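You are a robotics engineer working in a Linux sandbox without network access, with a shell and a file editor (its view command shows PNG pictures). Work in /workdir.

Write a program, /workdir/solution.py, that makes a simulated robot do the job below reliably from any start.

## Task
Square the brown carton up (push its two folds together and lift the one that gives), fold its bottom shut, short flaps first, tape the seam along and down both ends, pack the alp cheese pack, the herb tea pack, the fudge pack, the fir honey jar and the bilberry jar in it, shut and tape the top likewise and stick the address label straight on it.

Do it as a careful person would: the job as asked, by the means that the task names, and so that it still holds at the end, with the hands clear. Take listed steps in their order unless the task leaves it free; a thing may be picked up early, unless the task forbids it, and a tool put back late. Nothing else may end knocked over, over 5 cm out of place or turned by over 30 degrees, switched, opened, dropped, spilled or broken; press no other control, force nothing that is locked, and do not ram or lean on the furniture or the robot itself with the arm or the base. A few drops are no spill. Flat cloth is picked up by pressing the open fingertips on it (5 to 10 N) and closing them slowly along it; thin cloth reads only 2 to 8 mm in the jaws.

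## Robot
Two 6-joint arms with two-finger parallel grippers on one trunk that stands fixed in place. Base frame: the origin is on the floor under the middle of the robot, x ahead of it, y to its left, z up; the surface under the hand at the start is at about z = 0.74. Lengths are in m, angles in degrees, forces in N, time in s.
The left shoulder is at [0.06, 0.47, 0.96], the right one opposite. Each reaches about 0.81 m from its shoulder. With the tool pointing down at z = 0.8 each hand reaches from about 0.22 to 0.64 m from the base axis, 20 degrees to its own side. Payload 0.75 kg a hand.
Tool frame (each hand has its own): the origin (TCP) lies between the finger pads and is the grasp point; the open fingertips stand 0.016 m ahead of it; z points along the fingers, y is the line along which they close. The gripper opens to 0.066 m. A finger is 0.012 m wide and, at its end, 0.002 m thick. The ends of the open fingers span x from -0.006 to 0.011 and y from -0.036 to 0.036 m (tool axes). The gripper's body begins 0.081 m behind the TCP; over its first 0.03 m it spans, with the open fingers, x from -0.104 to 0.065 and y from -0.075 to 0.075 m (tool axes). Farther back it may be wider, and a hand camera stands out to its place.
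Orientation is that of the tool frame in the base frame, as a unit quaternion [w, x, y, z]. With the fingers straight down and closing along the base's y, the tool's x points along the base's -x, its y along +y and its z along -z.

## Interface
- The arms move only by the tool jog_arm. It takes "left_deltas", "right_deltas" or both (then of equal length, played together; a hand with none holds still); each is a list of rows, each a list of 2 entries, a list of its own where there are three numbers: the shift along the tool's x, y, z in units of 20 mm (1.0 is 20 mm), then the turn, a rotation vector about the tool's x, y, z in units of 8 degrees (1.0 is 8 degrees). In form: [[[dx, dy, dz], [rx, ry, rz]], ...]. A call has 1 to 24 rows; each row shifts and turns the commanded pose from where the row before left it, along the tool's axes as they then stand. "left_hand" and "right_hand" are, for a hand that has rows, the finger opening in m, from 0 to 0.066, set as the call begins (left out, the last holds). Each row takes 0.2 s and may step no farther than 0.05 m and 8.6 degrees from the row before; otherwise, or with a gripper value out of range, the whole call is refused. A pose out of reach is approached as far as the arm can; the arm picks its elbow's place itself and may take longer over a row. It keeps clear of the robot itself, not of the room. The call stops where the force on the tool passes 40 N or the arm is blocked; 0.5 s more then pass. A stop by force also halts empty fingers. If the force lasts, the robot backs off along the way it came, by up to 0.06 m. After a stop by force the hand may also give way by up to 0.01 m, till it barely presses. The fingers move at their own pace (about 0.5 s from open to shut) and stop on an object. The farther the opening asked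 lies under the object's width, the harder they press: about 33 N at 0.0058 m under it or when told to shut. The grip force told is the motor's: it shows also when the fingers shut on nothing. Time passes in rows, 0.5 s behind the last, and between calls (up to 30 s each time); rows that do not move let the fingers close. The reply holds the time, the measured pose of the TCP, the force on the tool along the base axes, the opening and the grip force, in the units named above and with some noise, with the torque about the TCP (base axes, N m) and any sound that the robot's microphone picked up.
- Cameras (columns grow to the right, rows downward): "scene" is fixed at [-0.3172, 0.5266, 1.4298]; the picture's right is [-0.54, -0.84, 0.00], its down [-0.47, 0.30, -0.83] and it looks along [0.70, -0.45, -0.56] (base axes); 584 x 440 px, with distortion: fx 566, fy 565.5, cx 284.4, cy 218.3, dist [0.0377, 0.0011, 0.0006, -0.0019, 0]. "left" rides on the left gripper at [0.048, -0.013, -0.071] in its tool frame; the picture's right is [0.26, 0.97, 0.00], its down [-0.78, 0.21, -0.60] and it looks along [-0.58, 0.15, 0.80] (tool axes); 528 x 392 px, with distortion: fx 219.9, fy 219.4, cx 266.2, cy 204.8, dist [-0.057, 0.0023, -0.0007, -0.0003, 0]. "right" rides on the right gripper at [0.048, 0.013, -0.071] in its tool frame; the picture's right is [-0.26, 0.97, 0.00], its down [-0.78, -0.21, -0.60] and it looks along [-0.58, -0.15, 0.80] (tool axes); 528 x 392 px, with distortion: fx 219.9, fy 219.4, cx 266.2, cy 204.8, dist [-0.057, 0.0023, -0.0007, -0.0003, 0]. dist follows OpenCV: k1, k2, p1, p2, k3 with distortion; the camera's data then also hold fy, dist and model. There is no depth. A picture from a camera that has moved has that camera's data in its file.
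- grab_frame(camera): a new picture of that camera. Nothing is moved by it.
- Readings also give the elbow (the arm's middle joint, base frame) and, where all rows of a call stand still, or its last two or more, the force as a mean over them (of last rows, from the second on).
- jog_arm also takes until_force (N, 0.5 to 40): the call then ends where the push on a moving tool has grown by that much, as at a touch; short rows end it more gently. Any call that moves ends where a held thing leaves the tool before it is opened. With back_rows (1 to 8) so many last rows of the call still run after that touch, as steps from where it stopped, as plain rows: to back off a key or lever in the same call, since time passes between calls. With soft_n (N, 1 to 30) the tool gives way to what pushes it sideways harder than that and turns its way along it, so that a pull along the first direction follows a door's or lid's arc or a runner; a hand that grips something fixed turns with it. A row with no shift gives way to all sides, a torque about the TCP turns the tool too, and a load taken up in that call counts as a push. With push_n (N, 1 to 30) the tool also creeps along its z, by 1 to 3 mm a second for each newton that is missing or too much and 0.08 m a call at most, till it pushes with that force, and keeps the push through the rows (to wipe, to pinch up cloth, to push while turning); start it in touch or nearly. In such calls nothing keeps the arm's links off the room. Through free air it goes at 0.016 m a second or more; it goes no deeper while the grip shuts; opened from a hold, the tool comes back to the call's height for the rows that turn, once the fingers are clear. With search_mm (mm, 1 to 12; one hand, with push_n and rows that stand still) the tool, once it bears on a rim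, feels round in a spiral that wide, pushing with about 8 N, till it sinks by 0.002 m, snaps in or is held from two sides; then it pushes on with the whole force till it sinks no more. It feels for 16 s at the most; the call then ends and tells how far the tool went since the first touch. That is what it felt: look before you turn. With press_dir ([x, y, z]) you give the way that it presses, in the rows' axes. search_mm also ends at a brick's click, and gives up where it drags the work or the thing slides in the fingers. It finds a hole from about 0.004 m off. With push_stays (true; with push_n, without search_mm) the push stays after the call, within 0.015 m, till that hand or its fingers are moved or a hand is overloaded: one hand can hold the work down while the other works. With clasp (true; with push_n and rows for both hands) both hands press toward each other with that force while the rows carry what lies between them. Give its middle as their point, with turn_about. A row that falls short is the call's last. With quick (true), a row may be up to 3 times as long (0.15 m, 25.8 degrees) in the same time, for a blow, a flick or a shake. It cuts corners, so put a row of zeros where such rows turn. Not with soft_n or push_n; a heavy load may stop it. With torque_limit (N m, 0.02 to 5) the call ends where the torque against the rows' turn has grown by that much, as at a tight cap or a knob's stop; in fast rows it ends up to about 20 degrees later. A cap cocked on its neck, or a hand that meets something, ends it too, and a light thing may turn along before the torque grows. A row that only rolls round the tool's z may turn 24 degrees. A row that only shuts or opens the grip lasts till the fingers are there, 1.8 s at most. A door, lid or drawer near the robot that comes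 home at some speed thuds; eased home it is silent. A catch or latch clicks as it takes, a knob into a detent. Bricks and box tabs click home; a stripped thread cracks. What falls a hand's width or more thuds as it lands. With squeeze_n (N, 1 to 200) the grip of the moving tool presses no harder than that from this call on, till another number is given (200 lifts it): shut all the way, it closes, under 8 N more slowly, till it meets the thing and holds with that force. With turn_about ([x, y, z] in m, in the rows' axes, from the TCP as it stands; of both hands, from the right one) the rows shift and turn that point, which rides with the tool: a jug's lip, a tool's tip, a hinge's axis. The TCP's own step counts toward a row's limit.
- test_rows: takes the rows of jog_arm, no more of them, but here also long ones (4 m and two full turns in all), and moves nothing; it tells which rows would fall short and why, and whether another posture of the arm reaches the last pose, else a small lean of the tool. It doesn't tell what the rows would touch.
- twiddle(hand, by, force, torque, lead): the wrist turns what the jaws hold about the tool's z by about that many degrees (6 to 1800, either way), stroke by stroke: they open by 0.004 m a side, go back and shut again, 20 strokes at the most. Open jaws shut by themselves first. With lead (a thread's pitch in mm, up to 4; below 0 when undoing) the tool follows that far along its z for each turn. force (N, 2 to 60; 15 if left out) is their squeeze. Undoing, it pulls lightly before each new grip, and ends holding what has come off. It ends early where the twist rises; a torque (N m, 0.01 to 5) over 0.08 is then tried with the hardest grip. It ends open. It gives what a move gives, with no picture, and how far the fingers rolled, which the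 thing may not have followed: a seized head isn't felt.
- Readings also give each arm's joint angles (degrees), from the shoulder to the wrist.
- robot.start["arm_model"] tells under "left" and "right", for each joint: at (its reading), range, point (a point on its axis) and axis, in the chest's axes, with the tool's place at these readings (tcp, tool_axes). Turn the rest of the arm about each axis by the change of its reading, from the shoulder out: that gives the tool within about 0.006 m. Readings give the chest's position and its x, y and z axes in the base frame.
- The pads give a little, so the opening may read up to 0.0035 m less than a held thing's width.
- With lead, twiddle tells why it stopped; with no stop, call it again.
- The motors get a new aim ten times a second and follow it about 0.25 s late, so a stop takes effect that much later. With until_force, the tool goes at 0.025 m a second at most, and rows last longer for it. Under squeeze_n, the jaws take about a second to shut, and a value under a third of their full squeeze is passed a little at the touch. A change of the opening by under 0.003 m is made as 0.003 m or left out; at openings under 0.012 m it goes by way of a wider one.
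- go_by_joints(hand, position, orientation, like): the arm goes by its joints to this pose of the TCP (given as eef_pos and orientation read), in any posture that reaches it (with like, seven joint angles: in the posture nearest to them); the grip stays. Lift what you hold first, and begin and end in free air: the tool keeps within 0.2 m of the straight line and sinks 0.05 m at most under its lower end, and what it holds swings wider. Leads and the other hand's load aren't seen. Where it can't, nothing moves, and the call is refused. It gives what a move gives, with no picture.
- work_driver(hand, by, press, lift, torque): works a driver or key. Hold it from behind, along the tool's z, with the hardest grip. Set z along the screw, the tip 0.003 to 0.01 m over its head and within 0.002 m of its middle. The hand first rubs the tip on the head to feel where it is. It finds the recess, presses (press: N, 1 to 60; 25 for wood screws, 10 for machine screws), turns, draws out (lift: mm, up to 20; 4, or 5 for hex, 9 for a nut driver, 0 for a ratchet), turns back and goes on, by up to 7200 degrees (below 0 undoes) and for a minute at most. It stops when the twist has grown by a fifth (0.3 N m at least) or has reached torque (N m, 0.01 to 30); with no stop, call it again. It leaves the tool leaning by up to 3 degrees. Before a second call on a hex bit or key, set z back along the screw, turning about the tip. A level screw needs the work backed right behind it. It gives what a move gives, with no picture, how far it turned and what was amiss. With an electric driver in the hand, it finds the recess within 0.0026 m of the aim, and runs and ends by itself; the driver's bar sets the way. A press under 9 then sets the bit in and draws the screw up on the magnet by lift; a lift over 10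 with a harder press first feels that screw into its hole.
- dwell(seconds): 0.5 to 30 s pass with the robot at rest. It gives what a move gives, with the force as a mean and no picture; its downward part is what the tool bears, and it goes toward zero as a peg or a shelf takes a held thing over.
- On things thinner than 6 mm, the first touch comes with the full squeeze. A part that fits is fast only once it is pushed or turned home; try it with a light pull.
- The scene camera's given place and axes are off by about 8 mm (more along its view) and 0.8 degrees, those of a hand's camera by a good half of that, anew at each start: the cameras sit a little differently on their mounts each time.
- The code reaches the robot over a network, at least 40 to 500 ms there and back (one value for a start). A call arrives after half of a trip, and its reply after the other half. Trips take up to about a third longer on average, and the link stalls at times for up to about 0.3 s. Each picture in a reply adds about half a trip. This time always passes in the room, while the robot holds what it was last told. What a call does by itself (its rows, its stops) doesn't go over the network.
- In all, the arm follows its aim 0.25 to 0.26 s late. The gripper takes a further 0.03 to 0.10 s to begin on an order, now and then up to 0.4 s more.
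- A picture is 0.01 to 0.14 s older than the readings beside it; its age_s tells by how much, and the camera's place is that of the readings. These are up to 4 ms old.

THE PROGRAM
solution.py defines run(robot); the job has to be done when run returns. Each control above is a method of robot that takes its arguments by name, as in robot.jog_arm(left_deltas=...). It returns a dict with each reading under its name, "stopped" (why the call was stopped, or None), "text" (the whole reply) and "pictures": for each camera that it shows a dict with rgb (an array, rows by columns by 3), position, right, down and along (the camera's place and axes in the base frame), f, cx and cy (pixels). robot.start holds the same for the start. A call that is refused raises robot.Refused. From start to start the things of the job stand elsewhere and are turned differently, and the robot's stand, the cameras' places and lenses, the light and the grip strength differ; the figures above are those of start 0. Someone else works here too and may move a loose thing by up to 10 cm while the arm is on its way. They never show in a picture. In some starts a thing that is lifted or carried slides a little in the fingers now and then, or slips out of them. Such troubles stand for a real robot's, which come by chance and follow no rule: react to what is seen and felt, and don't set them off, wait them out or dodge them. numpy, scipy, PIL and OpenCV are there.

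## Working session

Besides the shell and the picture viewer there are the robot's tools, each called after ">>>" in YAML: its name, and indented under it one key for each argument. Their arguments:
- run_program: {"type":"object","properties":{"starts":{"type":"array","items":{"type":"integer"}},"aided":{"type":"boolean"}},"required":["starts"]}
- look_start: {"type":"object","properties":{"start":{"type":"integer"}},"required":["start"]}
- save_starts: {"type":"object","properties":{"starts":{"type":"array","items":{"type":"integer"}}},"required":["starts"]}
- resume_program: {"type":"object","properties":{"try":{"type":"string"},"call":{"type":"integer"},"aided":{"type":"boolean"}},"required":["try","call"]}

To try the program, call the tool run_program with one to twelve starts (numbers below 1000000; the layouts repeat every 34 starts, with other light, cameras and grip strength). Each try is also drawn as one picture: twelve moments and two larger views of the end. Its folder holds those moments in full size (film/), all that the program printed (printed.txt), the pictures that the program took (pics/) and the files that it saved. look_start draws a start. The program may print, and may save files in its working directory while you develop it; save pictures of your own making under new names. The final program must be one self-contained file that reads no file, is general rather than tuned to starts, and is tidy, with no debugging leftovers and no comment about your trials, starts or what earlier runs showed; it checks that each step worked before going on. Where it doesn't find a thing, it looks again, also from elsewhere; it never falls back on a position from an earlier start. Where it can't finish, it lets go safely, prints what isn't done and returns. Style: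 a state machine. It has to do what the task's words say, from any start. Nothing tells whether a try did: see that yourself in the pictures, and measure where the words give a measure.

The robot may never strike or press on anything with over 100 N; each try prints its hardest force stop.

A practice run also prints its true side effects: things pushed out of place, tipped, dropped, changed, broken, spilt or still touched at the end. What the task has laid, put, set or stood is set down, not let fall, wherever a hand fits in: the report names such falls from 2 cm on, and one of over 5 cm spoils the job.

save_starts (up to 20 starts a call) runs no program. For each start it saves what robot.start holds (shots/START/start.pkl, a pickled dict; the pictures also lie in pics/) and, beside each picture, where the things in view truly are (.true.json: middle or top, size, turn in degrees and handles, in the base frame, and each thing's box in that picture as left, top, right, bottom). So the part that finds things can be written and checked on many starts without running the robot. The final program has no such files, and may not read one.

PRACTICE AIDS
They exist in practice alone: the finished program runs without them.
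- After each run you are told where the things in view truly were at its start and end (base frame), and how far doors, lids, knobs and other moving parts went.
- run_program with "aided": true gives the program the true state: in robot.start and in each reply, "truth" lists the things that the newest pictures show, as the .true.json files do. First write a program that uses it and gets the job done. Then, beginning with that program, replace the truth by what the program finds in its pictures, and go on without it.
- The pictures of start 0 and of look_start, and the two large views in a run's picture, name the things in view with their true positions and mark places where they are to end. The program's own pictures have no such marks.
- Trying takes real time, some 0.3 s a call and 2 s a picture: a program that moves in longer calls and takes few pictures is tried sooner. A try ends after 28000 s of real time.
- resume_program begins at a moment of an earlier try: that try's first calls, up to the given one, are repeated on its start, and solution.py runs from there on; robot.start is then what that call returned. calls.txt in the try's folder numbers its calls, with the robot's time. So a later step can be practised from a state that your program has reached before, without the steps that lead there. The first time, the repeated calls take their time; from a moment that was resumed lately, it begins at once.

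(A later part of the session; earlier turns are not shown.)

```bash
cd /workdir; cat src/p5_setup.py
```

```text
# ---------------------------------------------------------------- setting the carton up

PLATE = 0.18                # how far the robot's base plate reaches over the table
STANDING, SITTING = HINGES[1] + FLAP, 0.058     # the height of the carton's middle, on open flaps and on shut ones
BOTTOM_PLACE, TOP_PLACE = vec(0.355, -0.05, 153), vec(0.35, 0.01, 155)
ROLLS = (0, 180)
LEG = 0.054                 # how far the tape runs down either end
WALL = END + ROLLER_RADIUS  # where the roller runs along an end
GUN_WEIGHT = 5
GUN_DROOP = 48              # the gun turns in the jaws by its own weight, till its handle meets the palm
GUN_BALLS = vec((0, 0, 0.014, 0.016), (0, 0, 0.044, 0.016), (-0.03, 0.015, 0.029, 0.033), (-0.065, 0.03, 0.029, 0.033),
                *[(*(ROLL + 0.025 * heading(a))[:2], 0.029, 0.037) for a in (0, 90, 180, 270)],
                (-0.17, 0.035, 0.015, 0.02), (-0.17, 0.06, 0.015, 0.02))


def left_fold(flat, shear):
    """Where the left fold is pushed to as the walls rise, which keeps the right one within reach."""
    return FOLD - np.interp(shear, (54, 64, 84), (0, 0.25, 1)) * np.clip(flat[1, 3] + 0.095, 0, 0.095)


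def left_at_fold(flat, shear, fold, along, lean, swing, roll):
    """The shut hand's fingertips push the left fold, and the wall just above it once that is steep."""
    axes = leaning(np.interp(shear, (30, 70), (lean, 42)), 90 + swing) @ spin(Z, roll)
    up = np.interp(shear, (42, 54, 74), (0, 0.007, 0.012))
    return flat @ at_tip(vec(along, fold + 0.002 + 0.4 * up - up * cos(shear), up), axes)


def right_at_fold(flat, shear, fold, along, swing, late_swing, roll):
    """The open hand's outer finger bears on the right fold, in the notch that opens between its two walls."""
    axes = leaning(np.interp(shear, (20, 75), (15, 38)), np.interp(shear, (30, 90), (swing, late_swing)) - 90)
    edge = vec(along, fold - 0.24 - 0.17 * cos(shear), 0.004 + 0.17 * sin(shear))
    return flat @ at_tip(edge + OPEN / 2 * axes[:, 1] * np.sign(axes[2, 1]), axes @ spin(Z, roll))


def fold_ways(flat):
    """For either hand: its way while the carton is squared as a function of its options, those, and its opening."""
    stages = [(shear, left_fold(flat, shear)) for shear in (2, 30, 54, 64, 84, 110, 137)]
    return [(lambda *option: [left_at_fold(flat, *stage, *option) for stage in [(2, FOLD + 0.008)] + stages[:-2]],
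             list(itertools.product((0, -0.025, 0.025), (35, 26, 18), (0, -20, 20), ROLLS)), 0),
            (lambda *option: [right_at_fold(flat, *stage, *option) for stage in [(0, FOLD - 0.008)] + stages],
             list(itertools.product((0, -0.018, 0.018), (0, -15, 15, -28), (0, -20), ROLLS)), OPEN)]


def outline(low, high, frame):
    """Points round the foot of a cuboid."""
    sides = np.linspace(vec(*low[:2]), vec(*high[:2]), 15)
    points = [(x, y) for x in sides[:, 0] for y in sides[[0, -1], 1]] + [(x, y) for x in sides[[0, -1], 0] for y in sides[:, 1]]
    return carry(frame, np.c_[points, np.full(len(points), 0.005)])


def flat_outline(place):
    return outline((-STANDING, -FOLD), (STANDING, FOLD), on_table(*place))


def room(points, blocks):
    return min(block.distance(points).min() for block in blocks)


def effort(move):
    """The trouble of moving a thing over the table."""
    return 0.5 * move.any() + 8 * np.linalg.norm(move * (1, 1, 0.003))


def intrusion(gun):
    """How far the tape gun reaches into the room in which the carton is worked on and turned."""
    return max(0.16 - room(vec((0.37, -0.01, TABLE + 0.005)), gun.blocks), 0)


def gun_grip(place, roll=180):
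    return on_table(*place) @ pose((-0.196, 0.0345, 0.025), spin(Z, roll) @ DOWN)


def gun_in_hand(droop=GUN_DROOP, shift=(0, 0, 0)):
    grip = np.linalg.inv(on_table(0, 0, 0)) @ gun_grip((0, 0, 0))
    return pose(vec(0.002, 0, 0.006) + shift, spin(Y, -droop)) @ np.linalg.inv(grip)


def roller_at(along, up, tilt):
    """The gun's frame in the carton's, with its roller over the seam, up above the top, and its handle tilted ahead."""
    return pose((along, 0, TOP + up), spin(Y, tilt) @ np.column_stack([-Z, -X, Y])) @ pose(-ROLLER)


def footprint(frame):
    return outline((-END, -SIDE), (END, SIDE), on_table(*frame[:2, 3], azimuth(frame[:3, 0])))


class SetUp(Cell):
    """The steps that turn the flat carton into a box that stands with its bottom up."""

    gun_home = None         # where the tape gun is to be put back
    gun_slipped = False     # whether it has fallen from the hand since it was last seen
    upright = False         # whether the carton has been turned over onto its taped bottom

    def squaring_cost(self, arm, place, blocks):
        way, options, gap = fold_ways(on_table(*place))[self.arms.index(arm)]
        return self.rate(arm, [way(*option) for option in options], blocks, gap=gap)[0].min()

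    def squaring_place(self):
        """The nearest place for the flat carton at which it can be squared, once the tape gun is out of the way."""
        raised = vec(*itertools.product((-STANDING, STANDING), (-0.19, 0.23), (0.09,)))
        blocks, but_gun = self.blocks(carton=False), self.blocks(self.gun, carton=False)
        moves = vec(*itertools.product(np.arange(-6, 15, 2) / 100, np.arange(-4, 5) / 100, range(-32, 33, 8)))
        best, least, wanted = self.flat, np.inf, min(room(flat_outline(self.flat), blocks) - 0.002, 0.004)
        for move in sorted(moves, key=effort):
            place = self.flat + move
            corners = carry(on_table(*place), raised)
            if effort(move) > least:
                break
            if (corners[:, 0].min() > PLATE + 0.012 and place[0] > self.edge + 0.06 and abs(place[2]) < 32
                    and room(corners, self.fixed) > 0.005
                    and all(room(flat_outline(self.flat + share * move), but_gun) > wanted for share in (1, 0.5))):
                cost = (effort(move) + 30 * max(wanted - room(flat_outline(place), blocks), 0)
                        + sum(self.squaring_cost(arm, place, but_gun) for arm in self.arms))
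                if cost < least:
                    best, least = place, cost
        return best

    def gun_place(self, hindrance=lambda gun: 0):
        """The nearest place for the tape gun at which it can be taken for taping and is not much in the way."""
        others = self.blocks(self.gun)
        moves = vec(*itertools.product(np.arange(-8, 9, 2) / 100, np.arange(-8, 9) / 100, range(-40, 41, 8)))
        best, least = self.gun.place, np.inf
        for move in sorted(moves, key=effort):
            if effort(move) > least:
                break
            gun = replace(self.gun, place=self.gun.moved(move))
            foot = placed(gun.frame, GUN)[:, 0] * (1, 1, 0) + (TABLE + 0.005) * Z
            if not self.in_reach(gun.place) or move.any() and (
                    room(np.vstack([foot, carry(gun.frame, [0.015 * X])]), others) < 0.012
                    or foot[:, 0].min() < max(PLATE + 0.01, self.edge - 0.03)):
                continue
            cost = effort(move) + 25 * intrusion(gun) + hindrance(gun)
            if cost < least:
                best, least = gun.place, cost
        return best

    def in_reach(self, gun_place):
        """Whether the wrist turns far enough to take the tape gun there as it is held for taping."""
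        q, margin = self.right.joints(gun_grip(gun_place))
        return margin > 3 and q[5] < 0

    def home_near(self, place):
        """Where to put the tape gun back: as near to a place as the wrist and the carton allow."""
        gun = replace(self.gun, place=place)
        aside = min(intrusion(gun), 0.022)
        homes = [gun.moved(vec(0, -aside, turn)) for turn in sorted(range(-24, 25, 2), key=abs)]
        return next(filter(self.in_reach, homes), place)

    def find_gun(self):
        """Looks at the tape gun. Where somebody else has moved it, its home moves along."""
        last = self.gun.block.frame[:2, 3]
        self.find_thing(self.gun, 0.26, self.right)
        moved = self.gun.block.frame[:2, 3] - last
        if np.linalg.norm(moved) > 0.035 and not self.gun_slipped:
            self.gun_home = self.home_near(self.gun_home + (*moved, 0))
        self.gun_slipped = False

    def shift_gun(self, place):
        if (place != self.gun.place).any():
            self.take_gun(0)
            self.body.move({self.right: gun_grip(place, 0)}, step=0.008, turn=2.5)
            self.gun.place = place
            self.leave_gun()
            self.find_gun()

    def take_gun(self, roll):
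        gun = self.gun
        self.approach({self.right: gun_grip(gun.place, roll)}, {self.right: 0.055}, {self.right: 0.09 * Z},
                      lambda: self.confirm_thing(gun))
        self.body.grip(self.right, 0, squeeze_n=200)
        if not self.holds_gun():
            raise Trouble("the tape gun's handle is not in the hand")

    def holds_gun(self):
        return 0.013 < self.body.opening(self.right) < 0.027

    def leave_gun(self):
        self.body.grip(self.right, 0.055)
        self.body.move({self.right: shifted(self.right.target, 0.09 * Z)})

    def drag_flat(self, place):
        """Presses the open fingertips on the flat carton and draws it to a place."""
        starts, ends = {}, {}
        for arm in self.arms:
            def way(along, across, roll):
                hand = at_tip(vec(along, -across * arm.mirror, 0.017), spin(Z, roll) @ DOWN)
                return [on_table(*at) @ hand for at in (self.flat, place + 0.12 * (place - self.flat))]

            options = itertools.product((0.02, -0.03, -0.09), (0.11, 0.15), (0, -60 * arm.mirror))
            starts[arm], ends[arm] = way(*self.choose(arm, way, options, self.blocks(carton=False),
                                                      lambda along, *_: 3 * abs(along), gap=0.04))
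        self.approach(starts, {arm: 0.04 for arm in self.arms}, {arm: 0.05 * Z for arm in self.arms}, self.confirm_carton)
        gone = self.body.feel({arm: -Z for arm in self.arms}, 0.02)
        self.body.stay(*self.arms, push={arm: -10 * Z for arm in self.arms})
        self.body.move({arm: shifted(ends[arm], gone[arm]) for arm in self.arms}, step=0.006, turn=1.5)
        self.body.move({arm: shifted(arm.where, 0.05 * Z) for arm in self.arms}, push={arm: 0 * Z for arm in self.arms})
        self.flat = place

    def make_room(self):
        """Shifts the tape gun and the flat carton where they would be in the way of squaring."""
        if self.gun_home is None:
            self.gun_home = self.home_near(self.gun.place)
        self.find_gun()
        place, others = self.squaring_place(), self.blocks(self.gun, carton=False)

        def hindrance(gun):
            if room(flat_outline(place), gun.blocks) < 0.01 and (gun.place != self.gun.place).any():
                return np.inf
            return self.squaring_cost(self.right, place, gun.blocks + others) - free

        free = self.squaring_cost(self.right, place, others)
        self.shift_gun(self.gun_place(hindrance))
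        for _ in range(2):
            if np.any(np.abs(place - self.flat) > (0.009, 0.009, 4)):
                self.drag_flat(place)
                self.find_lying()

    def square(self):
        """Pushes the folds together and lifts the right one till the walls stand, then sets their creases."""
        body, left, right = self.body, self.left, self.right
        self.find_lying()
        opened = self.carton.shear if self.carton else 2
        if opened > 72:
            return
        flat, blocks, options = on_table(*self.flat), self.blocks(carton=False), {}
        for arm, (way, choices, gap) in zip(self.arms, fold_ways(flat)):
            liked = np.r_[options.get(left, choices[0])[0], choices[0][1:3]]
            options[arm] = self.choose(arm, way, choices, blocks,
                                       lambda *option: np.abs(option[:3] - liked) @ (12, 0.01, 0.005), gap=gap)
        inward = {arm: arm.mirror * flat[:3, 1] for arm in self.arms}
        errors = {arm: 0 * Z for arm in self.arms}
        say(options.values())

        def hands(shear, out=0.0, up=(0, 0)):
            fold = FOLD + left_fold(flat, shear) - left_fold(flat, opened)
            return {arm: shifted(way(flat, shear, fold, *options[arm]), errors[arm] - out * inward[arm] + lift * Z)
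                    for arm, way, lift in zip(self.arms, (left_at_fold, right_at_fold), up)}

        def squeeze(force, shear=0):
            return {left: (force + 2 * (shear > 54)) * inward[left] - 2 * Z,
                    right: force * (cos(0.41 * shear) * inward[right] - sin(0.41 * shear) * Z)}

        def touch(higher):
            body.move(hands(opened, 0.008, (0, higher)), step=0.004, rest=2, push=squeeze(0))
            body.trim(right)
            body.move(hands(opened, 0, (0, higher)), rows=4, rest=2, push=squeeze(7 if opened < 15 else 3, opened))
            ahead = {arm: (arm.where - arm.target)[:3, 3] @ inward[arm] for arm in self.arms}
            say('ahead', *ahead.values(), right.tip)
            if sum(ahead.values()) > 0.01:
                return False
            for arm in self.arms:
                errors[arm] += np.clip(ahead[arm], -0.008, 0.008) * inward[arm]
            return True

        def gives(higher):
            if not touch(higher):
                return False
            body.move(hands(opened, 0, (0, higher + 0.01)), step=0.004, push=squeeze(9))
            body.stay(left, right, rows=2, rest=2, push=squeeze(14))
            for shear, force in (15, 12), (30, 8):
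                body.move(hands(shear), step=0.012, rest=2, push=squeeze(force, shear))
            lag = sum((arm.target - arm.where)[:3, 3] @ inward[arm] for arm in self.arms)
            say('lag', round(lag, 4), wall())
            if lag < -0.014:
                raise Trouble("a finger slipped off its fold")
            if lag > 0.007:
                body.move(hands(opened), step=0.012, push=squeeze(5))
                body.move(hands(opened, 0.008), rows=3, push=squeeze(0))
            return lag <= 0.007

        starts = hands(opened, 0.008, (0.003, -0.007 if opened == 2 else 0))
        self.approach(starts, {left: 0, right: OPEN}, {arm: -0.07 * starts[arm][:3, 2] for arm in self.arms},
                      self.confirm_carton, 0.012)
        if opened == 2:
            for arm, gone in body.feel({left: -Z, right: -Z}, 0.016).items():
                errors[arm] += gone + 0.003 * Z
            say('table', *errors.values())
            if max(errors[left][2], errors[right][2]) > 0.0055:
                raise Trouble("a finger came down on the carton")
        if opened >= 15:
            touch(0)
        elif not any(gives(higher) for higher in (-0.002, -0.005, 0, -0.003)):
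            raise Trouble("the folds do not give")
        for shear, force in (42, 6), (54, 4), (64, 4), (74, 3), (84, 3):
            if shear > opened:
                body.move(hands(shear), step=0.012, rest=0, push=squeeze(force, shear))
        body.stay(left, right, rows=3, push={left: 0 * Z, right: inward[right] - 6 * Z})
        body.move({left: shifted(left.target, 0.05 * Z - 0.03 * inward[left])})
        centre = carry(flat, (FOLD - 0.12 + left_fold(flat, 90) - left_fold(flat, opened)) * Y)
        self.carton = Carton(lying((*centre[:2], self.flat[2]), 90))
        self.travel({left: RESTING})
        self.bend_walls(lambda shear: hands(shear)[right], 84, 137, 24)

    def bend_walls(self, hand, start, extreme, hold):
        """Leads the top corner on past square and keeps it there for some rows, while the creases take a set."""
        self.body.move({self.right: [hand(shear) for shear in np.linspace(start, extreme, 5)[1:]]}, step=0.012,
                       rest=hold, push={self.right: -6 * Z})
        back = [shifted(hand(90 + share * (extreme - 90)), up * Z)
                for share, up in ((0.68, 0.001), (0.35, 0.003), (0.05, 0.012), (-0.15, 0.04))]
        self.body.move({self.right: back}, step=0.015, push={self.right: 0 * Z})

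    def true_up(self):
        """Bends the walls again, one way or the other, till they stand square by themselves."""
        right = self.right
        for hold in 40, 80, 0:
            self.find_lying()
            opened, flat = self.carton.shear if self.carton else 0, on_table(*self.flat)
            if opened < 72:
                return "square"
            if abs(opened - 92) < (3.5 if hold else 6):
                return
            if not hold:
                raise Trouble("the walls do not stay square")
            extreme = 137 if opened < 90 else 50

            def hand(shear, *option):
                return right_at_fold(flat, shear, FOLD + 0.008, *option) @ pose(-0.003 * Z)

            option = self.choose(right, lambda *option: [hand(shear, *option) for shear in np.linspace(opened, extreme, 4)],
                                 fold_ways(flat)[1][1], self.blocks(carton=False), lambda along, *_: 20 * abs(along), gap=OPEN)
            self.travel({self.left: RESTING})
            self.approach({right: shifted(hand(opened, *option), 0.005 * Z)}, {right: OPEN}, {right: 0.04 * Z}, self.confirm_carton)
            self.body.move({right: hand(opened, *option)}, rows=4, push={right: -6 * Z})
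            self.bend_walls(lambda shear: hand(shear, *option), opened, extreme, hold)
            self.carton.shear = 90

    def taping_costs(self, frames):
        """How hard it is for the right arm to tape a carton in each of some frames."""
        stages = [(-WALL - 0.04, -0.02, 0), (-WALL, -LEG, -3), (0, 0.012, 15), (WALL, 0, 63), (WALL, -LEG, 63),
                  (WALL + 0.04, -0.01, 40), (WALL + 0.02, 0.05, 25)]
        guns = np.array(frames)[:, None] @ np.array([roller_at(*stage) for stage in stages])
        margins = self.right.joints((guns @ np.linalg.inv(gun_in_hand())).reshape(-1, 4, 4))[1].reshape(len(guns), -1).min(1)
        balls = GUN_BALLS[:, :3] @ np.swapaxes(guns[..., :3, :3], -1, -2) + guns[..., None, :3, 3]
        clear = np.min([(block.distance(balls) - GUN_BALLS[:, 3]).min((1, 2))
                        for block in self.blocks(self.gun, carton=False) + ROBOT_BLOCKS], 0)
        return np.maximum(1 - margins / 10, 0) ** 2 + np.maximum(1 - clear / 0.015, 0) ** 2

    def work_place(self):
        """The frame in which the carton is to stand: near the middle, clear of everything and easy to tape."""
        wanted, height = (TOP_PLACE, SITTING) if self.upright else (BOTTOM_PLACE, STANDING)
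        blocks = self.blocks(self.gun, carton=False) + self.gun.blocks
        if self.upright:
            blocks += replace(self.gun, place=self.gun_home).blocks
        places = vec(*itertools.product(np.arange(33, 44) / 100, np.arange(-10, 9) / 100, range(140, 165, 5)))
        frames = [on_table(*place) @ pose(height * Z) for place in places]
        crowding = [max(1 - room(footprint(frame), blocks) / 0.035, 0) for frame in frames]
        return frames[np.argmin(self.taping_costs(frames) + np.square(crowding) + 60 * np.maximum(self.edge + 0.08 - places[:, 0], 0)
                                + np.linalg.norm((places - wanted) * (6, 4, 0.015), axis=1))]

    def carry_carton(self, frames):
        """Takes the carton by its flap at +y, leads it through some frames and sets it down in the last of them."""
        body, left = self.body, self.left

        def way(slant, along, roll):
            grip = pose((along, HALF_WIDTH, HINGES[1] + 0.072), spin(Y, slant) @ axes_from(-Z, Y) @ spin(Z, roll))
            return [frames[0] @ grip @ pose(-0.05 * Z)] + [frame @ grip for frame in frames]

        self.travel({self.right: RESTING})
        options = itertools.product(range(-48, 49, 12), (0,), ROLLS)
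        poses = way(*self.choose(left, way, options, self.blocks(carton=False), lambda slant, *_: abs(slant) / 100,
                                 gap=0.04, other=self.right.balls(RESTING)))
        self.approach({left: poses[1]}, {left: 0.04}, {left: (poses[0] - poses[1])[:3, 3]}, self.confirm_carton)
        body.grip(left, 0, squeeze_n=200)
        if not 0.0005 < body.opening(left) < 0.006:
            raise Trouble("the flap is not in the hand")
        try:
            body.move({left: poses[2:4]}, step=0.015, turn=4, rest=0, push={left: 1.5 * Z})
            body.move({left: poses[4:-1]}, step=0.015, turn=4, rest=3)
        finally:
            self.carton.frame = frames[np.argmin(np.linalg.norm(np.array(poses[1:])[:, :3, 3] - left.where[:3, 3], axis=1))]
        body.move({left: shifted(poses[-1], 0.003 * Z)}, step=0.006, rest=2, push={left: 0 * Z})
        body.grip(left, 0.03)
        body.move({left: shifted(left.target @ pose(-0.06 * Z), 0.02 * Z)}, step=0.015)

    def stand_up(self):
        """Takes the lying carton by its uppermost bottom flap and stands it on its other end."""
        start, goal = self.carton.frame, self.work_place()
        yaw, turn = azimuth(-start[:3, 2]), azimuth(-goal[:3, 1]) - azimuth(-start[:3, 2])
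        stages = [(0, 0, 0, 0), (15, 0.1, 0, 0.01), (28, 0.2, 0.07, 0.02), (40, 0.3, 0.15, 0.03), (53, 0.42, 0.3, 0.04),
                  (65, 0.55, 0.45, 0.05), (85, 0.8, 0.8, 0.045), (90, 1, 1, 0.035), (90, 1, 1, 0)]
        self.carry_carton([pose((*(start[:2, 3] + moved * (goal - start)[:2, 3]),
                                 TABLE + lift + STANDING * sin(pitch) + (HALF_WIDTH + BOARD / 2) * cos(pitch)),
                                spin(Z, yaw + turned * turn) @ spin(Y, pitch) @ LYING)
                           for pitch, moved, turned, lift in stages])
        self.carton = Carton(goal, self.carton.shear)
        self.inspect(0.025)

    def find_fallen(self):
        """After a mishap, finds out how the carton has come to rest, and names the state to go on with."""
        centre, seam = self.carton.frame[:2, 3], azimuth(self.carton.frame[:3, 0])
        guesses = [("true_up", Carton(lying((*centre, self.flat[2] + turn), 90))) for turn in (0, 60)]
        guesses += [("fold_short_flaps", Carton(on_table(*centre, yaw) @ pose(STANDING * Z))) for yaw in (seam, 140)]
        state, self.carton = self.likeliest(guesses)
        if state == "true_up":
            self.flat = flat_of(self.carton)
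        return state
```

```bash
cd /workdir; cat src/p6_shut.py src/p9_job.py
```

```text
# ---------------------------------------------------------------- shutting and taping

FLAP_OPTIONS = list(itertools.product((0, -0.025, 0.025), (-0.1, 0.1, 0.35, 0.65), (-0.2, 0.05, 0.3, 0.55, 0.8), range(0, 360, 45)))
TAPE_COURSE = {"far end": (np.linspace(vec(-END, 0, TOP - 0.016), vec(-END, 0, TOP - 0.036), 4), -X),
               "seam": (np.linspace(vec(-0.108, 0, TOP), vec(0.108, 0, TOP), 19), Z),
               "near end": (np.linspace(vec(END, 0, TOP - 0.016), vec(END, 0, TOP - 0.036), 4), X)}


def fingertip_on(point, normal, axes):
    """The pose in which the shut fingertips just touch a board whose middle plane passes through a point."""
    return at_tip(point + (BOARD / 2 + np.abs(normal @ axes[:, :2]) @ (0.006, 0.002)) * normal, axes)


def long_stages(first, last):
    return [(angle, np.interp(angle, (-40, 0), (0.075, 0.055))) for angle in np.linspace(first - 4, last, 10)]


def flap_dislike(along, out, aside, _):
    return 4 * abs(along) + 0.5 * np.hypot(out, aside)


def gun_arc(place):
    """The hand's way up from the lying tape gun, round its nose while that still rests on the table."""
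    return [shifted(gun_grip(place), ahead * heading(place[2]) + up * Z)
            for ahead, up in ((0, 0), (0.003, 0.03), (0.02, 0.09), (0.05, 0.15), (0.05, 0.25))]


def gun_turns():
    """The poses in which the tape gun is turned before it is tilted. Tipped past upright, it would swing in the jaws."""
    return [pose((0.42, -0.33, 1.06), gun_grip((0, 0, yaw))[:3, :3]) for yaw in (-60, -118)]


def wrist_flex(tilt):
    """How far the roller runs beside where the motors tell, as the loaded wrist gives."""
    return np.interp(tilt, (0, 50, 58, 63), (0.001, 0.004, 0.006, 0.012))


def stripe_contrast(view, frame, points, normal):
    """How much the hue differs from that on either side, at points on a face of the carton. 0 where they don't show."""
    spots = carry(frame, points[:, None] + vec(-0.042, -0.011, 0.011, 0.042)[:, None] * Y)
    pixels, tones = view.pixels(within(view.frame(), spots)), view.tones()
    hues = np.stack([view.sample(tones[..., k], pixels) for k in (0, 1)], -1)
    facing = unit(view.frame()[:3, 3] - spots[:, 1]) @ frame[:3, :3] @ normal > 0.25
    contrast = np.linalg.norm(hues[:, 1:3] - hues[:, ::3].mean(1, keepdims=True), axis=-1).min(1)
    return contrast * facing * (view.sample(view.open, pixels) > 0.9).all(1)


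class Shut(SetUp):
    """The steps that fold the flaps at the carton's upper end and tape them down."""

    swerve = 0.0            # how far beside the seam the roller is aimed, so that it runs on it

    def ways_to_push(self, arm, flap, stages):
        """The ranked ways for a hand to push a flap through stages: its angles, each with the radius that is pushed."""
        def way(*option):
            hands = self.finger_way(arm, flap, stages, *option)
            return [shifted(hands[0], 0.04 * Z)] + hands[::3]

        others = [block for k, block in enumerate(self.carton.panel_blocks[:8]) if k != 4 + flap]
        return self.ranked(arm, way, FLAP_OPTIONS, self.blocks(carton=False) + others, flap_dislike, gap=0)

    def push_flaps(self, flaps, stages, force, hold, chosen=None):
        """Pushes two facing flaps at once, so that the pushes cancel, and holds them while their creases set."""
        body, inward = self.body, np.sign(stages[-1][0] - stages[0][0])

        def away(arm, stage):
            return inward * self.carton.normal(flaps[arm], stage[0])

        chosen = chosen or self.choose_pair(*(self.ways_to_push(arm, flaps[arm], stages) for arm in self.arms), (0, 0),
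                                            lambda left, right: 25 * abs(left[0] - right[0]))
        ways = {arm: self.finger_way(arm, flaps[arm], stages, *option) for arm, option in chosen.items()}
        self.approach({arm: shifted(way[0], 0.015 * away(arm, stages[0])) for arm, way in ways.items()},
                      dict.fromkeys(ways, 0), dict.fromkeys(ways, 0.04 * Z), self.confirm_carton)
        body.move({arm: way[:-2] for arm, way in ways.items()}, step=0.01, rest=0)
        body.move({arm: way[-2:] for arm, way in ways.items()}, step=0.01, rest=hold,
                  push={arm: -force * away(arm, stages[-1]) for arm in ways})
        say('held', true_box(), [((a.where - a.target)[:3, 3] * 1000).round() for a in self.arms])
        body.move({arm: way[-2:3:-1] for arm, way in ways.items()}, step=0.015, rest=0, push=dict.fromkeys(ways, 0 * Z))
        body.move({arm: shifted(arm.target, 0.05 * Z) for arm in ways})

    def finger_way(self, arm, flap, stages, along, out, aside, roll):
        """The shut hand behind a flap at each stage, leaning outward and toward its own shoulder."""
        carton, inward = self.carton, np.sign(stages[-1][0] - stages[0][0])
        outward, crease = carton.outward(flap), carton.outward(flap + 1)
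        lean = out * outward + aside * crease * np.sign(crease @ (arm.shoulder - carton.frame[:3, 3]))
        return [fingertip_on(carton.on_flap(flap, angle, radius, along), inward * carton.normal(flap, angle),
                             axes_from(-Z - lean * np.interp(angle, (90, 140), (1, 0.6)), carton.outward(roll / 90)))
                for angle, radius in stages]

    def fold_short_flaps(self):
        """Folds them in far past level, since they spring back by two fifths. The goods limit that at the top."""
        self.inspect(0.025)
        enough = 62 if self.upright else 83
        for deepest in (134, 140, None) if self.upright else (150, 157, None):
            angles = self.carton.upper[::2]
            if min(angles) >= enough:
                return
            if deepest is None:
                raise Trouble("the short flaps don't stay down")
            stages = [(angle, np.interp(angle, (-20, 10, 90, 115), (0.075, 0.06, 0.06, 0.042)))
                      for angle in np.linspace(min(angles) - 6, deepest, 10)]
            self.push_flaps({self.left: 0, self.right: 2}, stages, 2, 12)
            self.carton.upper[::2], self.carton.shear = 0.59 * deepest, 90
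            self.inspect(flaps=(8, 5, 8, 5), search=np.arange(60, 94, 2))

    def fold_long_flaps(self):
        self.inspect()
        for last in False, False, True:
            angles = self.carton.upper[1::2]
            if min(angles) > 46:
                return
            if last:
                raise Trouble("the long flaps don't stay down")
            self.push_flaps({self.left: 3, self.right: 1}, long_stages(min(angles), 91), 7, 12)
            self.carton.upper[:] = 90, 54, 90, 54
            self.inspect(flaps=(1, 8, 1, 8))

    def hold_gun(self, held):
        """Notes how the tape gun sits in the right hand, or that it has left it."""
        self.held = held
        self.right.hold(*() if held is None else (held, GUN_BALLS, GUN_WEIGHT, 96))
        self.right.push_point = FINGERTIP * Z if held is None else carry(held, ROLLER)

    def lose_gun(self):
        """Notes that the tape gun has slipped out of the hand, to be sought below it."""
        frame = self.right.where @ self.held
        self.gun.place = vec(*frame[:2, 3], azimuth(frame[:3, 0]))
        self.gun_slipped = True
        self.loose.append(self.gun)
        self.hold_gun(None)

    def fetch_gun(self):
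        if self.held is not None:
            return
        self.find_gun()
        if not self.in_reach(self.gun.place):
            self.shift_gun(self.gun_place())
        self.take_gun(180)
        self.loose.remove(self.gun)
        self.hold_gun(gun_in_hand())
        self.body.move({self.right: gun_arc(self.gun.place)[1:]}, step=0.015, rest=5, squeeze_n=14)
        self.body.move({self.right: gun_turns()}, step=0.02, rest=0, squeeze_n=200)

    def return_gun(self):
        if self.held is None:
            return
        if self.upright:
            self.gun.place = self.gun_home
        right, arc = self.right, gun_arc(self.gun.place)
        self.travel({right: gun_turns()[-1]})
        self.body.move({right: [gun_turns()[0], arc[-1]]}, step=0.02, rest=0)
        self.body.move({right: arc[-2::-1]}, step=0.01, rest=3)
        self.hold_gun(None)
        self.loose.append(self.gun)
        self.leave_gun()

    def check_tape(self):
        """Looks along the seam from either end. Tape that is missing or broken is laid afresh."""
        seam = azimuth(self.carton.frame[:3, 0])
        views = self.look(carry(self.carton.frame, 0.03 * Z), 0.36, {self.left: seam - vec(50, 35, 20),
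                                                                      self.right: seam + vec(130, 145, 160)}, elevations=(32, 40))
        self.find_carton(views, 0.015, 6, 1, (1, 8, 1, 8))
        for name, (points, normal) in TAPE_COURSE.items():
            contrast = np.max([stripe_contrast(view, self.carton.frame, points, normal) for view in views], 0)
            say(name, (contrast * 100).round())
            if np.mean(contrast > 0.06) < 0.9:
                raise Trouble(f"there is not enough tape on the {name}", then="place_for_taping")
        return "peel_label" if self.upright else None

    def roller(self, along, up, tilt):
        """The right hand's pose for a stage of the roller."""
        aside = self.swerve - wrist_flex(tilt)
        return self.carton.frame @ shifted(roller_at(along, up, tilt), aside * Y) @ np.linalg.inv(self.held)

    def sight_gun(self):
        """Sees the tape gun and the carton together, so that the roller comes down right on the seam."""
        point, seam = carry(self.carton.frame, (-0.14, 0, 0.08)), azimuth(self.carton.frame[:3, 0])
        views = self.look(point, 0.3, {self.left: seam - vec(90, 75, 60)}, elevations=(40, 50, 60))
        views += self.look(point, 0.3, {self.left: seam - vec(20, 0, -15)}, elevations=(40, 50, 60))[:1]
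        self.find_carton(views, 0.006, 3, 1, (1, 4, 1, 4))

        def held(values):
            return nudge(values[3:]) @ gun_in_hand(values[0], (values[1], 0, values[2]))

        result = fit(views, lambda values: placed(self.right.where @ held(values), GUN), "anything",
                     np.r_[GUN_DROOP, np.zeros(8)], (6, 0.012, 0.006, 0.002, 0.002, 0.002, 1, 1, 1), 0.03,
                     hiders=np.concatenate([self.carton.shape, self.hiders(self.gun)]))
        say('gun', result.values, round(result.support, 2), result.marks, true_gun(self))
        if result.support < 0.15:
            raise Trouble("the tape gun does not show in the hand")
        self.hold_gun(held(result.values))

    def sweep(self, stages):
        """The balls that the right arm fills as the roller goes through some stages."""
        centres, radii = self.right.balls(self.right.joints([self.roller(*stage) for stage in stages])[0])
        return centres.reshape(1, -1, 3), np.tile(radii, len(stages))

    def press_down(self, hands, gap, force, other):
        """The left hand comes down on the carton's top in the easiest of some poses, given in the carton's frame."""
        left, frame = self.left, self.carton.frame
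        goal = frame @ self.choose(left, lambda hand: [shifted(frame @ hand, 0.06 * Z), frame @ hand], zip(hands),
                                   self.blocks(carton=False), gap=gap, other=other)[0]
        self.approach({left: shifted(goal, 0.008 * Z)}, {left: gap}, {left: 0.06 * Z}, step=0.01)
        self.body.move({left: shifted(goal, 0.003 * Z)}, rows=4, rest=2, push={left: -force * Z})

    def lift_left(self):
        left = self.left
        self.body.move({left: shifted(left.where, 0.02 * Z) @ pose(-0.04 * Z)}, step=0.01, push={left: 0 * Z})

    def roll(self, stages, force, step=0.006, rest=1):
        """Leads the roller through stages (along, up, tilt), pushing along and up with the two forces given.

        Tells how far along and up it has got.
        """
        right, axes = self.right, self.carton.frame[:3, :3]
        self.body.move({right: [self.roller(*stage) for stage in stages]}, step=step, turn=3, rest=rest,
                       push={right: axes @ (force[0], 0, force[1])})
        along, aside, up = within(self.carton.frame, carry(right.where, right.push_point))
        self.swerve = np.clip(self.swerve - 0.5 * (aside + wrist_flex(stages[-1][2])), -0.015, 0.015)
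        heard = self.body.reply.get('heard'); self.snap('scene'); say(np.round(stages[-1], 3), true_gun(self), heard or '')
        return along, up - TOP

    def round_edge(self, stages, force, passed):
        """Moves the pressed roller on by small steps till it rolls round an edge."""
        for stage in stages:
            if passed(*self.roll([stage], force, rest=0)):
                return
        raise Trouble("the roller does not get round the carton's edge")

    def tape(self):
        """Holds the long flaps down and draws the tape up the far end, along the seam and down the near end."""
        body, left, right = self.body, self.left, self.right
        wall, top = WALL, ROLLER_RADIUS
        if self.held is None:
            return "fetch_gun"
        self.swerve = 0.0
        self.travel({right: self.roller(-wall - 0.04, -0.02, 0)})
        self.sight_gun()
        if self.taping_costs([self.carton.frame])[0] > 1.2:
            raise Trouble("the carton has got out of the tape gun's reach", then="return_gun")
        self.press_down([at_tip(vec(0.08, 0, TOP), axes_from(-Z - lean * X, Y) @ spin(Z, roll))
                         for lean in (0.55, 0.4) for roll in ROLLS], OPEN, 8, self.sweep([(-0.045, top, 8)]))
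        self.roll([(-wall - 0.012, -LEG - 0.004, -3)], (0, 0), 0.012)
        body.trim(right, tolerance=0.003)
        self.roll([(-wall, -LEG + 0.012, -3)], (6, 0), 0.003, 2)
        pressed, _ = self.roll([(-wall, -0.008, 0)], (6, 0))
        self.round_edge([(-wall + 1.5 * max(up - 0.008, 0), up, 0) for up in np.arange(-0.002, 0.03, 0.0025)], (6, 0),
                        lambda along, _: along > pressed + 0.01)
        self.carton.upper[:] = 90
        self.roll([(-0.075, top, 6)], (0, -8), 0.012)
        self.roll([(-0.04, top, 8)], (0, -8))
        self.lift_left()
        self.press_down([at_tip(vec(0, -0.066, TOP), leaning(lean, toward) @ spin(Z, roll))
                         for lean, toward in ((42, -65), (48, -75)) for roll in ROLLS], 0, 5,
                        self.sweep([(-0.04, top, 8), (0.02, top, 20), (0.07, top, 32)]))
        for along, tilt in (0.02, 20), (0.07, 34):
            self.roll([(along, top, tilt)], (0, -8))
        _, level = self.roll([(0.115, top, 54)], (0, -7))
        self.round_edge([(along, top, 58) for along in np.arange(0.12, 0.165, 0.004)], (0, -6), lambda _, up: up < level - 0.01)
        for up in -0.012, -0.025, -0.04, -LEG:
            self.roll([(wall, up, 63)], (-5, 0), 0.005)
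        self.roll([(wall + 0.012, -LEG, 63)], (0, 0), 0.004, 0)
        self.roll([(wall + 0.03, -0.04, 52), (wall + 0.04, -0.01, 40)], (0, 0), 0.008)
        self.roll([(wall + 0.035, 0.02, 32), (wall + 0.02, 0.05, 25), (wall - 0.01, 0.08, 20)], (0, 0), 0.012)
        self.lift_left()


# ---------------------------------------------------------------- the state machine

# Each state is a method, which may name the state to go on with. Otherwise the next one in this table follows.
STATES = {
    "survey": "find the things on the table",
    "make_room": "make room for squaring",
    "square": "square the carton up",
    "true_up": "make its walls stay square",
    "stand_up": "stand it on end",
    "fold_short_flaps": "fold the short flaps",
    "tuck": "bring a long flap over the short ones",
    "fold_long_flaps": "fold the long flaps",
    "place_for_taping": "place the carton for taping",
    "fetch_gun": "take up the tape gun",
    "tape": "tape the seam",
    "return_gun": "put the tape gun back",
    "check_tape": "check the tape",
    "turn_over": "turn the carton over",
    "align": "place it for packing",
    "splay": "open its top",
    "pick": "take up the goods",
    "put": "pack the goods",
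    "peel_label": "peel the label off",
    "stick_label": "stick the label on",
    "press_label": "press the label down",
    "rest": "take the hands clear",
}
# After trouble a state is tried again, but after these the carton has to be sought first.
RECOVERIES = {"stand_up": "find_fallen", "turn_over": "find_turned"}
TRIES = 4


class Job(Label):
    def __init__(self, robot):
        super().__init__(robot)
        self.state = self.task = "survey"
        self.failures = Counter()

    def step(self):
        """Runs one state. After trouble the hands withdraw, and the robot looks afresh and tries again."""
        order = [*STATES, "done"]
        if self.state in STATES:
            self.task = self.state
        try:
            self.state = getattr(self, self.state)() or order[order.index(self.state) + 1]
        except (Trouble, self.robot.Refused) as trouble:
            print(f"While trying to {STATES[self.task]}: {trouble}.")
            say('TROUBLE', [(f.name, f.lineno) for f in traceback.extract_tb(trouble.__traceback__)][1:4])
            stage = self.state, self.upright, self.packed
            self.failures[stage] += 1
            self.withdraw()
            if self.failures[stage] >= TRIES:
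                self.state = "give_up"
            else:
                self.state = getattr(trouble, "then", None) or RECOVERIES.get(self.state, self.state)

    def withdraw(self):
        """Notes what has left the hands, lets go of all that they aren't meant to hold, and backs them off."""
        body = self.body
        if self.taken and not self.holds_thing():
            self.lose_thing()
        if self.held is not None and not self.holds_gun():
            self.lose_gun()
        for arm in self.arms:
            gaps = {} if len(arm.load) or arm.gap > 0.02 else {arm: min(body.opening(arm) + 0.015, OPEN)}
            for back, up in (0.04, 0.04), (0, 0.05), (0.04, 0), (0, 0):
                goal = shifted(arm.where, up * Z) @ pose(-back * Z)
                with suppress(Trouble, self.robot.Refused):
                    body.move({arm: arm.where}, rows=2, rest=2, push={arm: 0 * Z}, gaps=gaps)
                    body.move({arm: goal}, step=0.012)
                    break

    def rest(self):
        self.travel({arm: RESTING for arm in self.arms}, {arm: OPEN for arm in self.arms if not len(arm.load)})

    def give_up(self):
        """Puts down what the hands hold, takes them clear and tells what is left."""
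        for needed, action in ((self.taken, self.put_back), (self.held is not None, self.return_gun),
                               (self.pinch, self.return_label), (True, self.rest)):
            if needed:
                with suppress(Trouble, self.robot.Refused):
                    action()
        end = "top" if self.upright else "bottom"
        print(f"Giving up at the carton's {end}, with {self.packed} of {len(self.goods)} goods packed. "
              f"Not done: {STATES[self.task]}, and all that follows it.")
        return "done"
```

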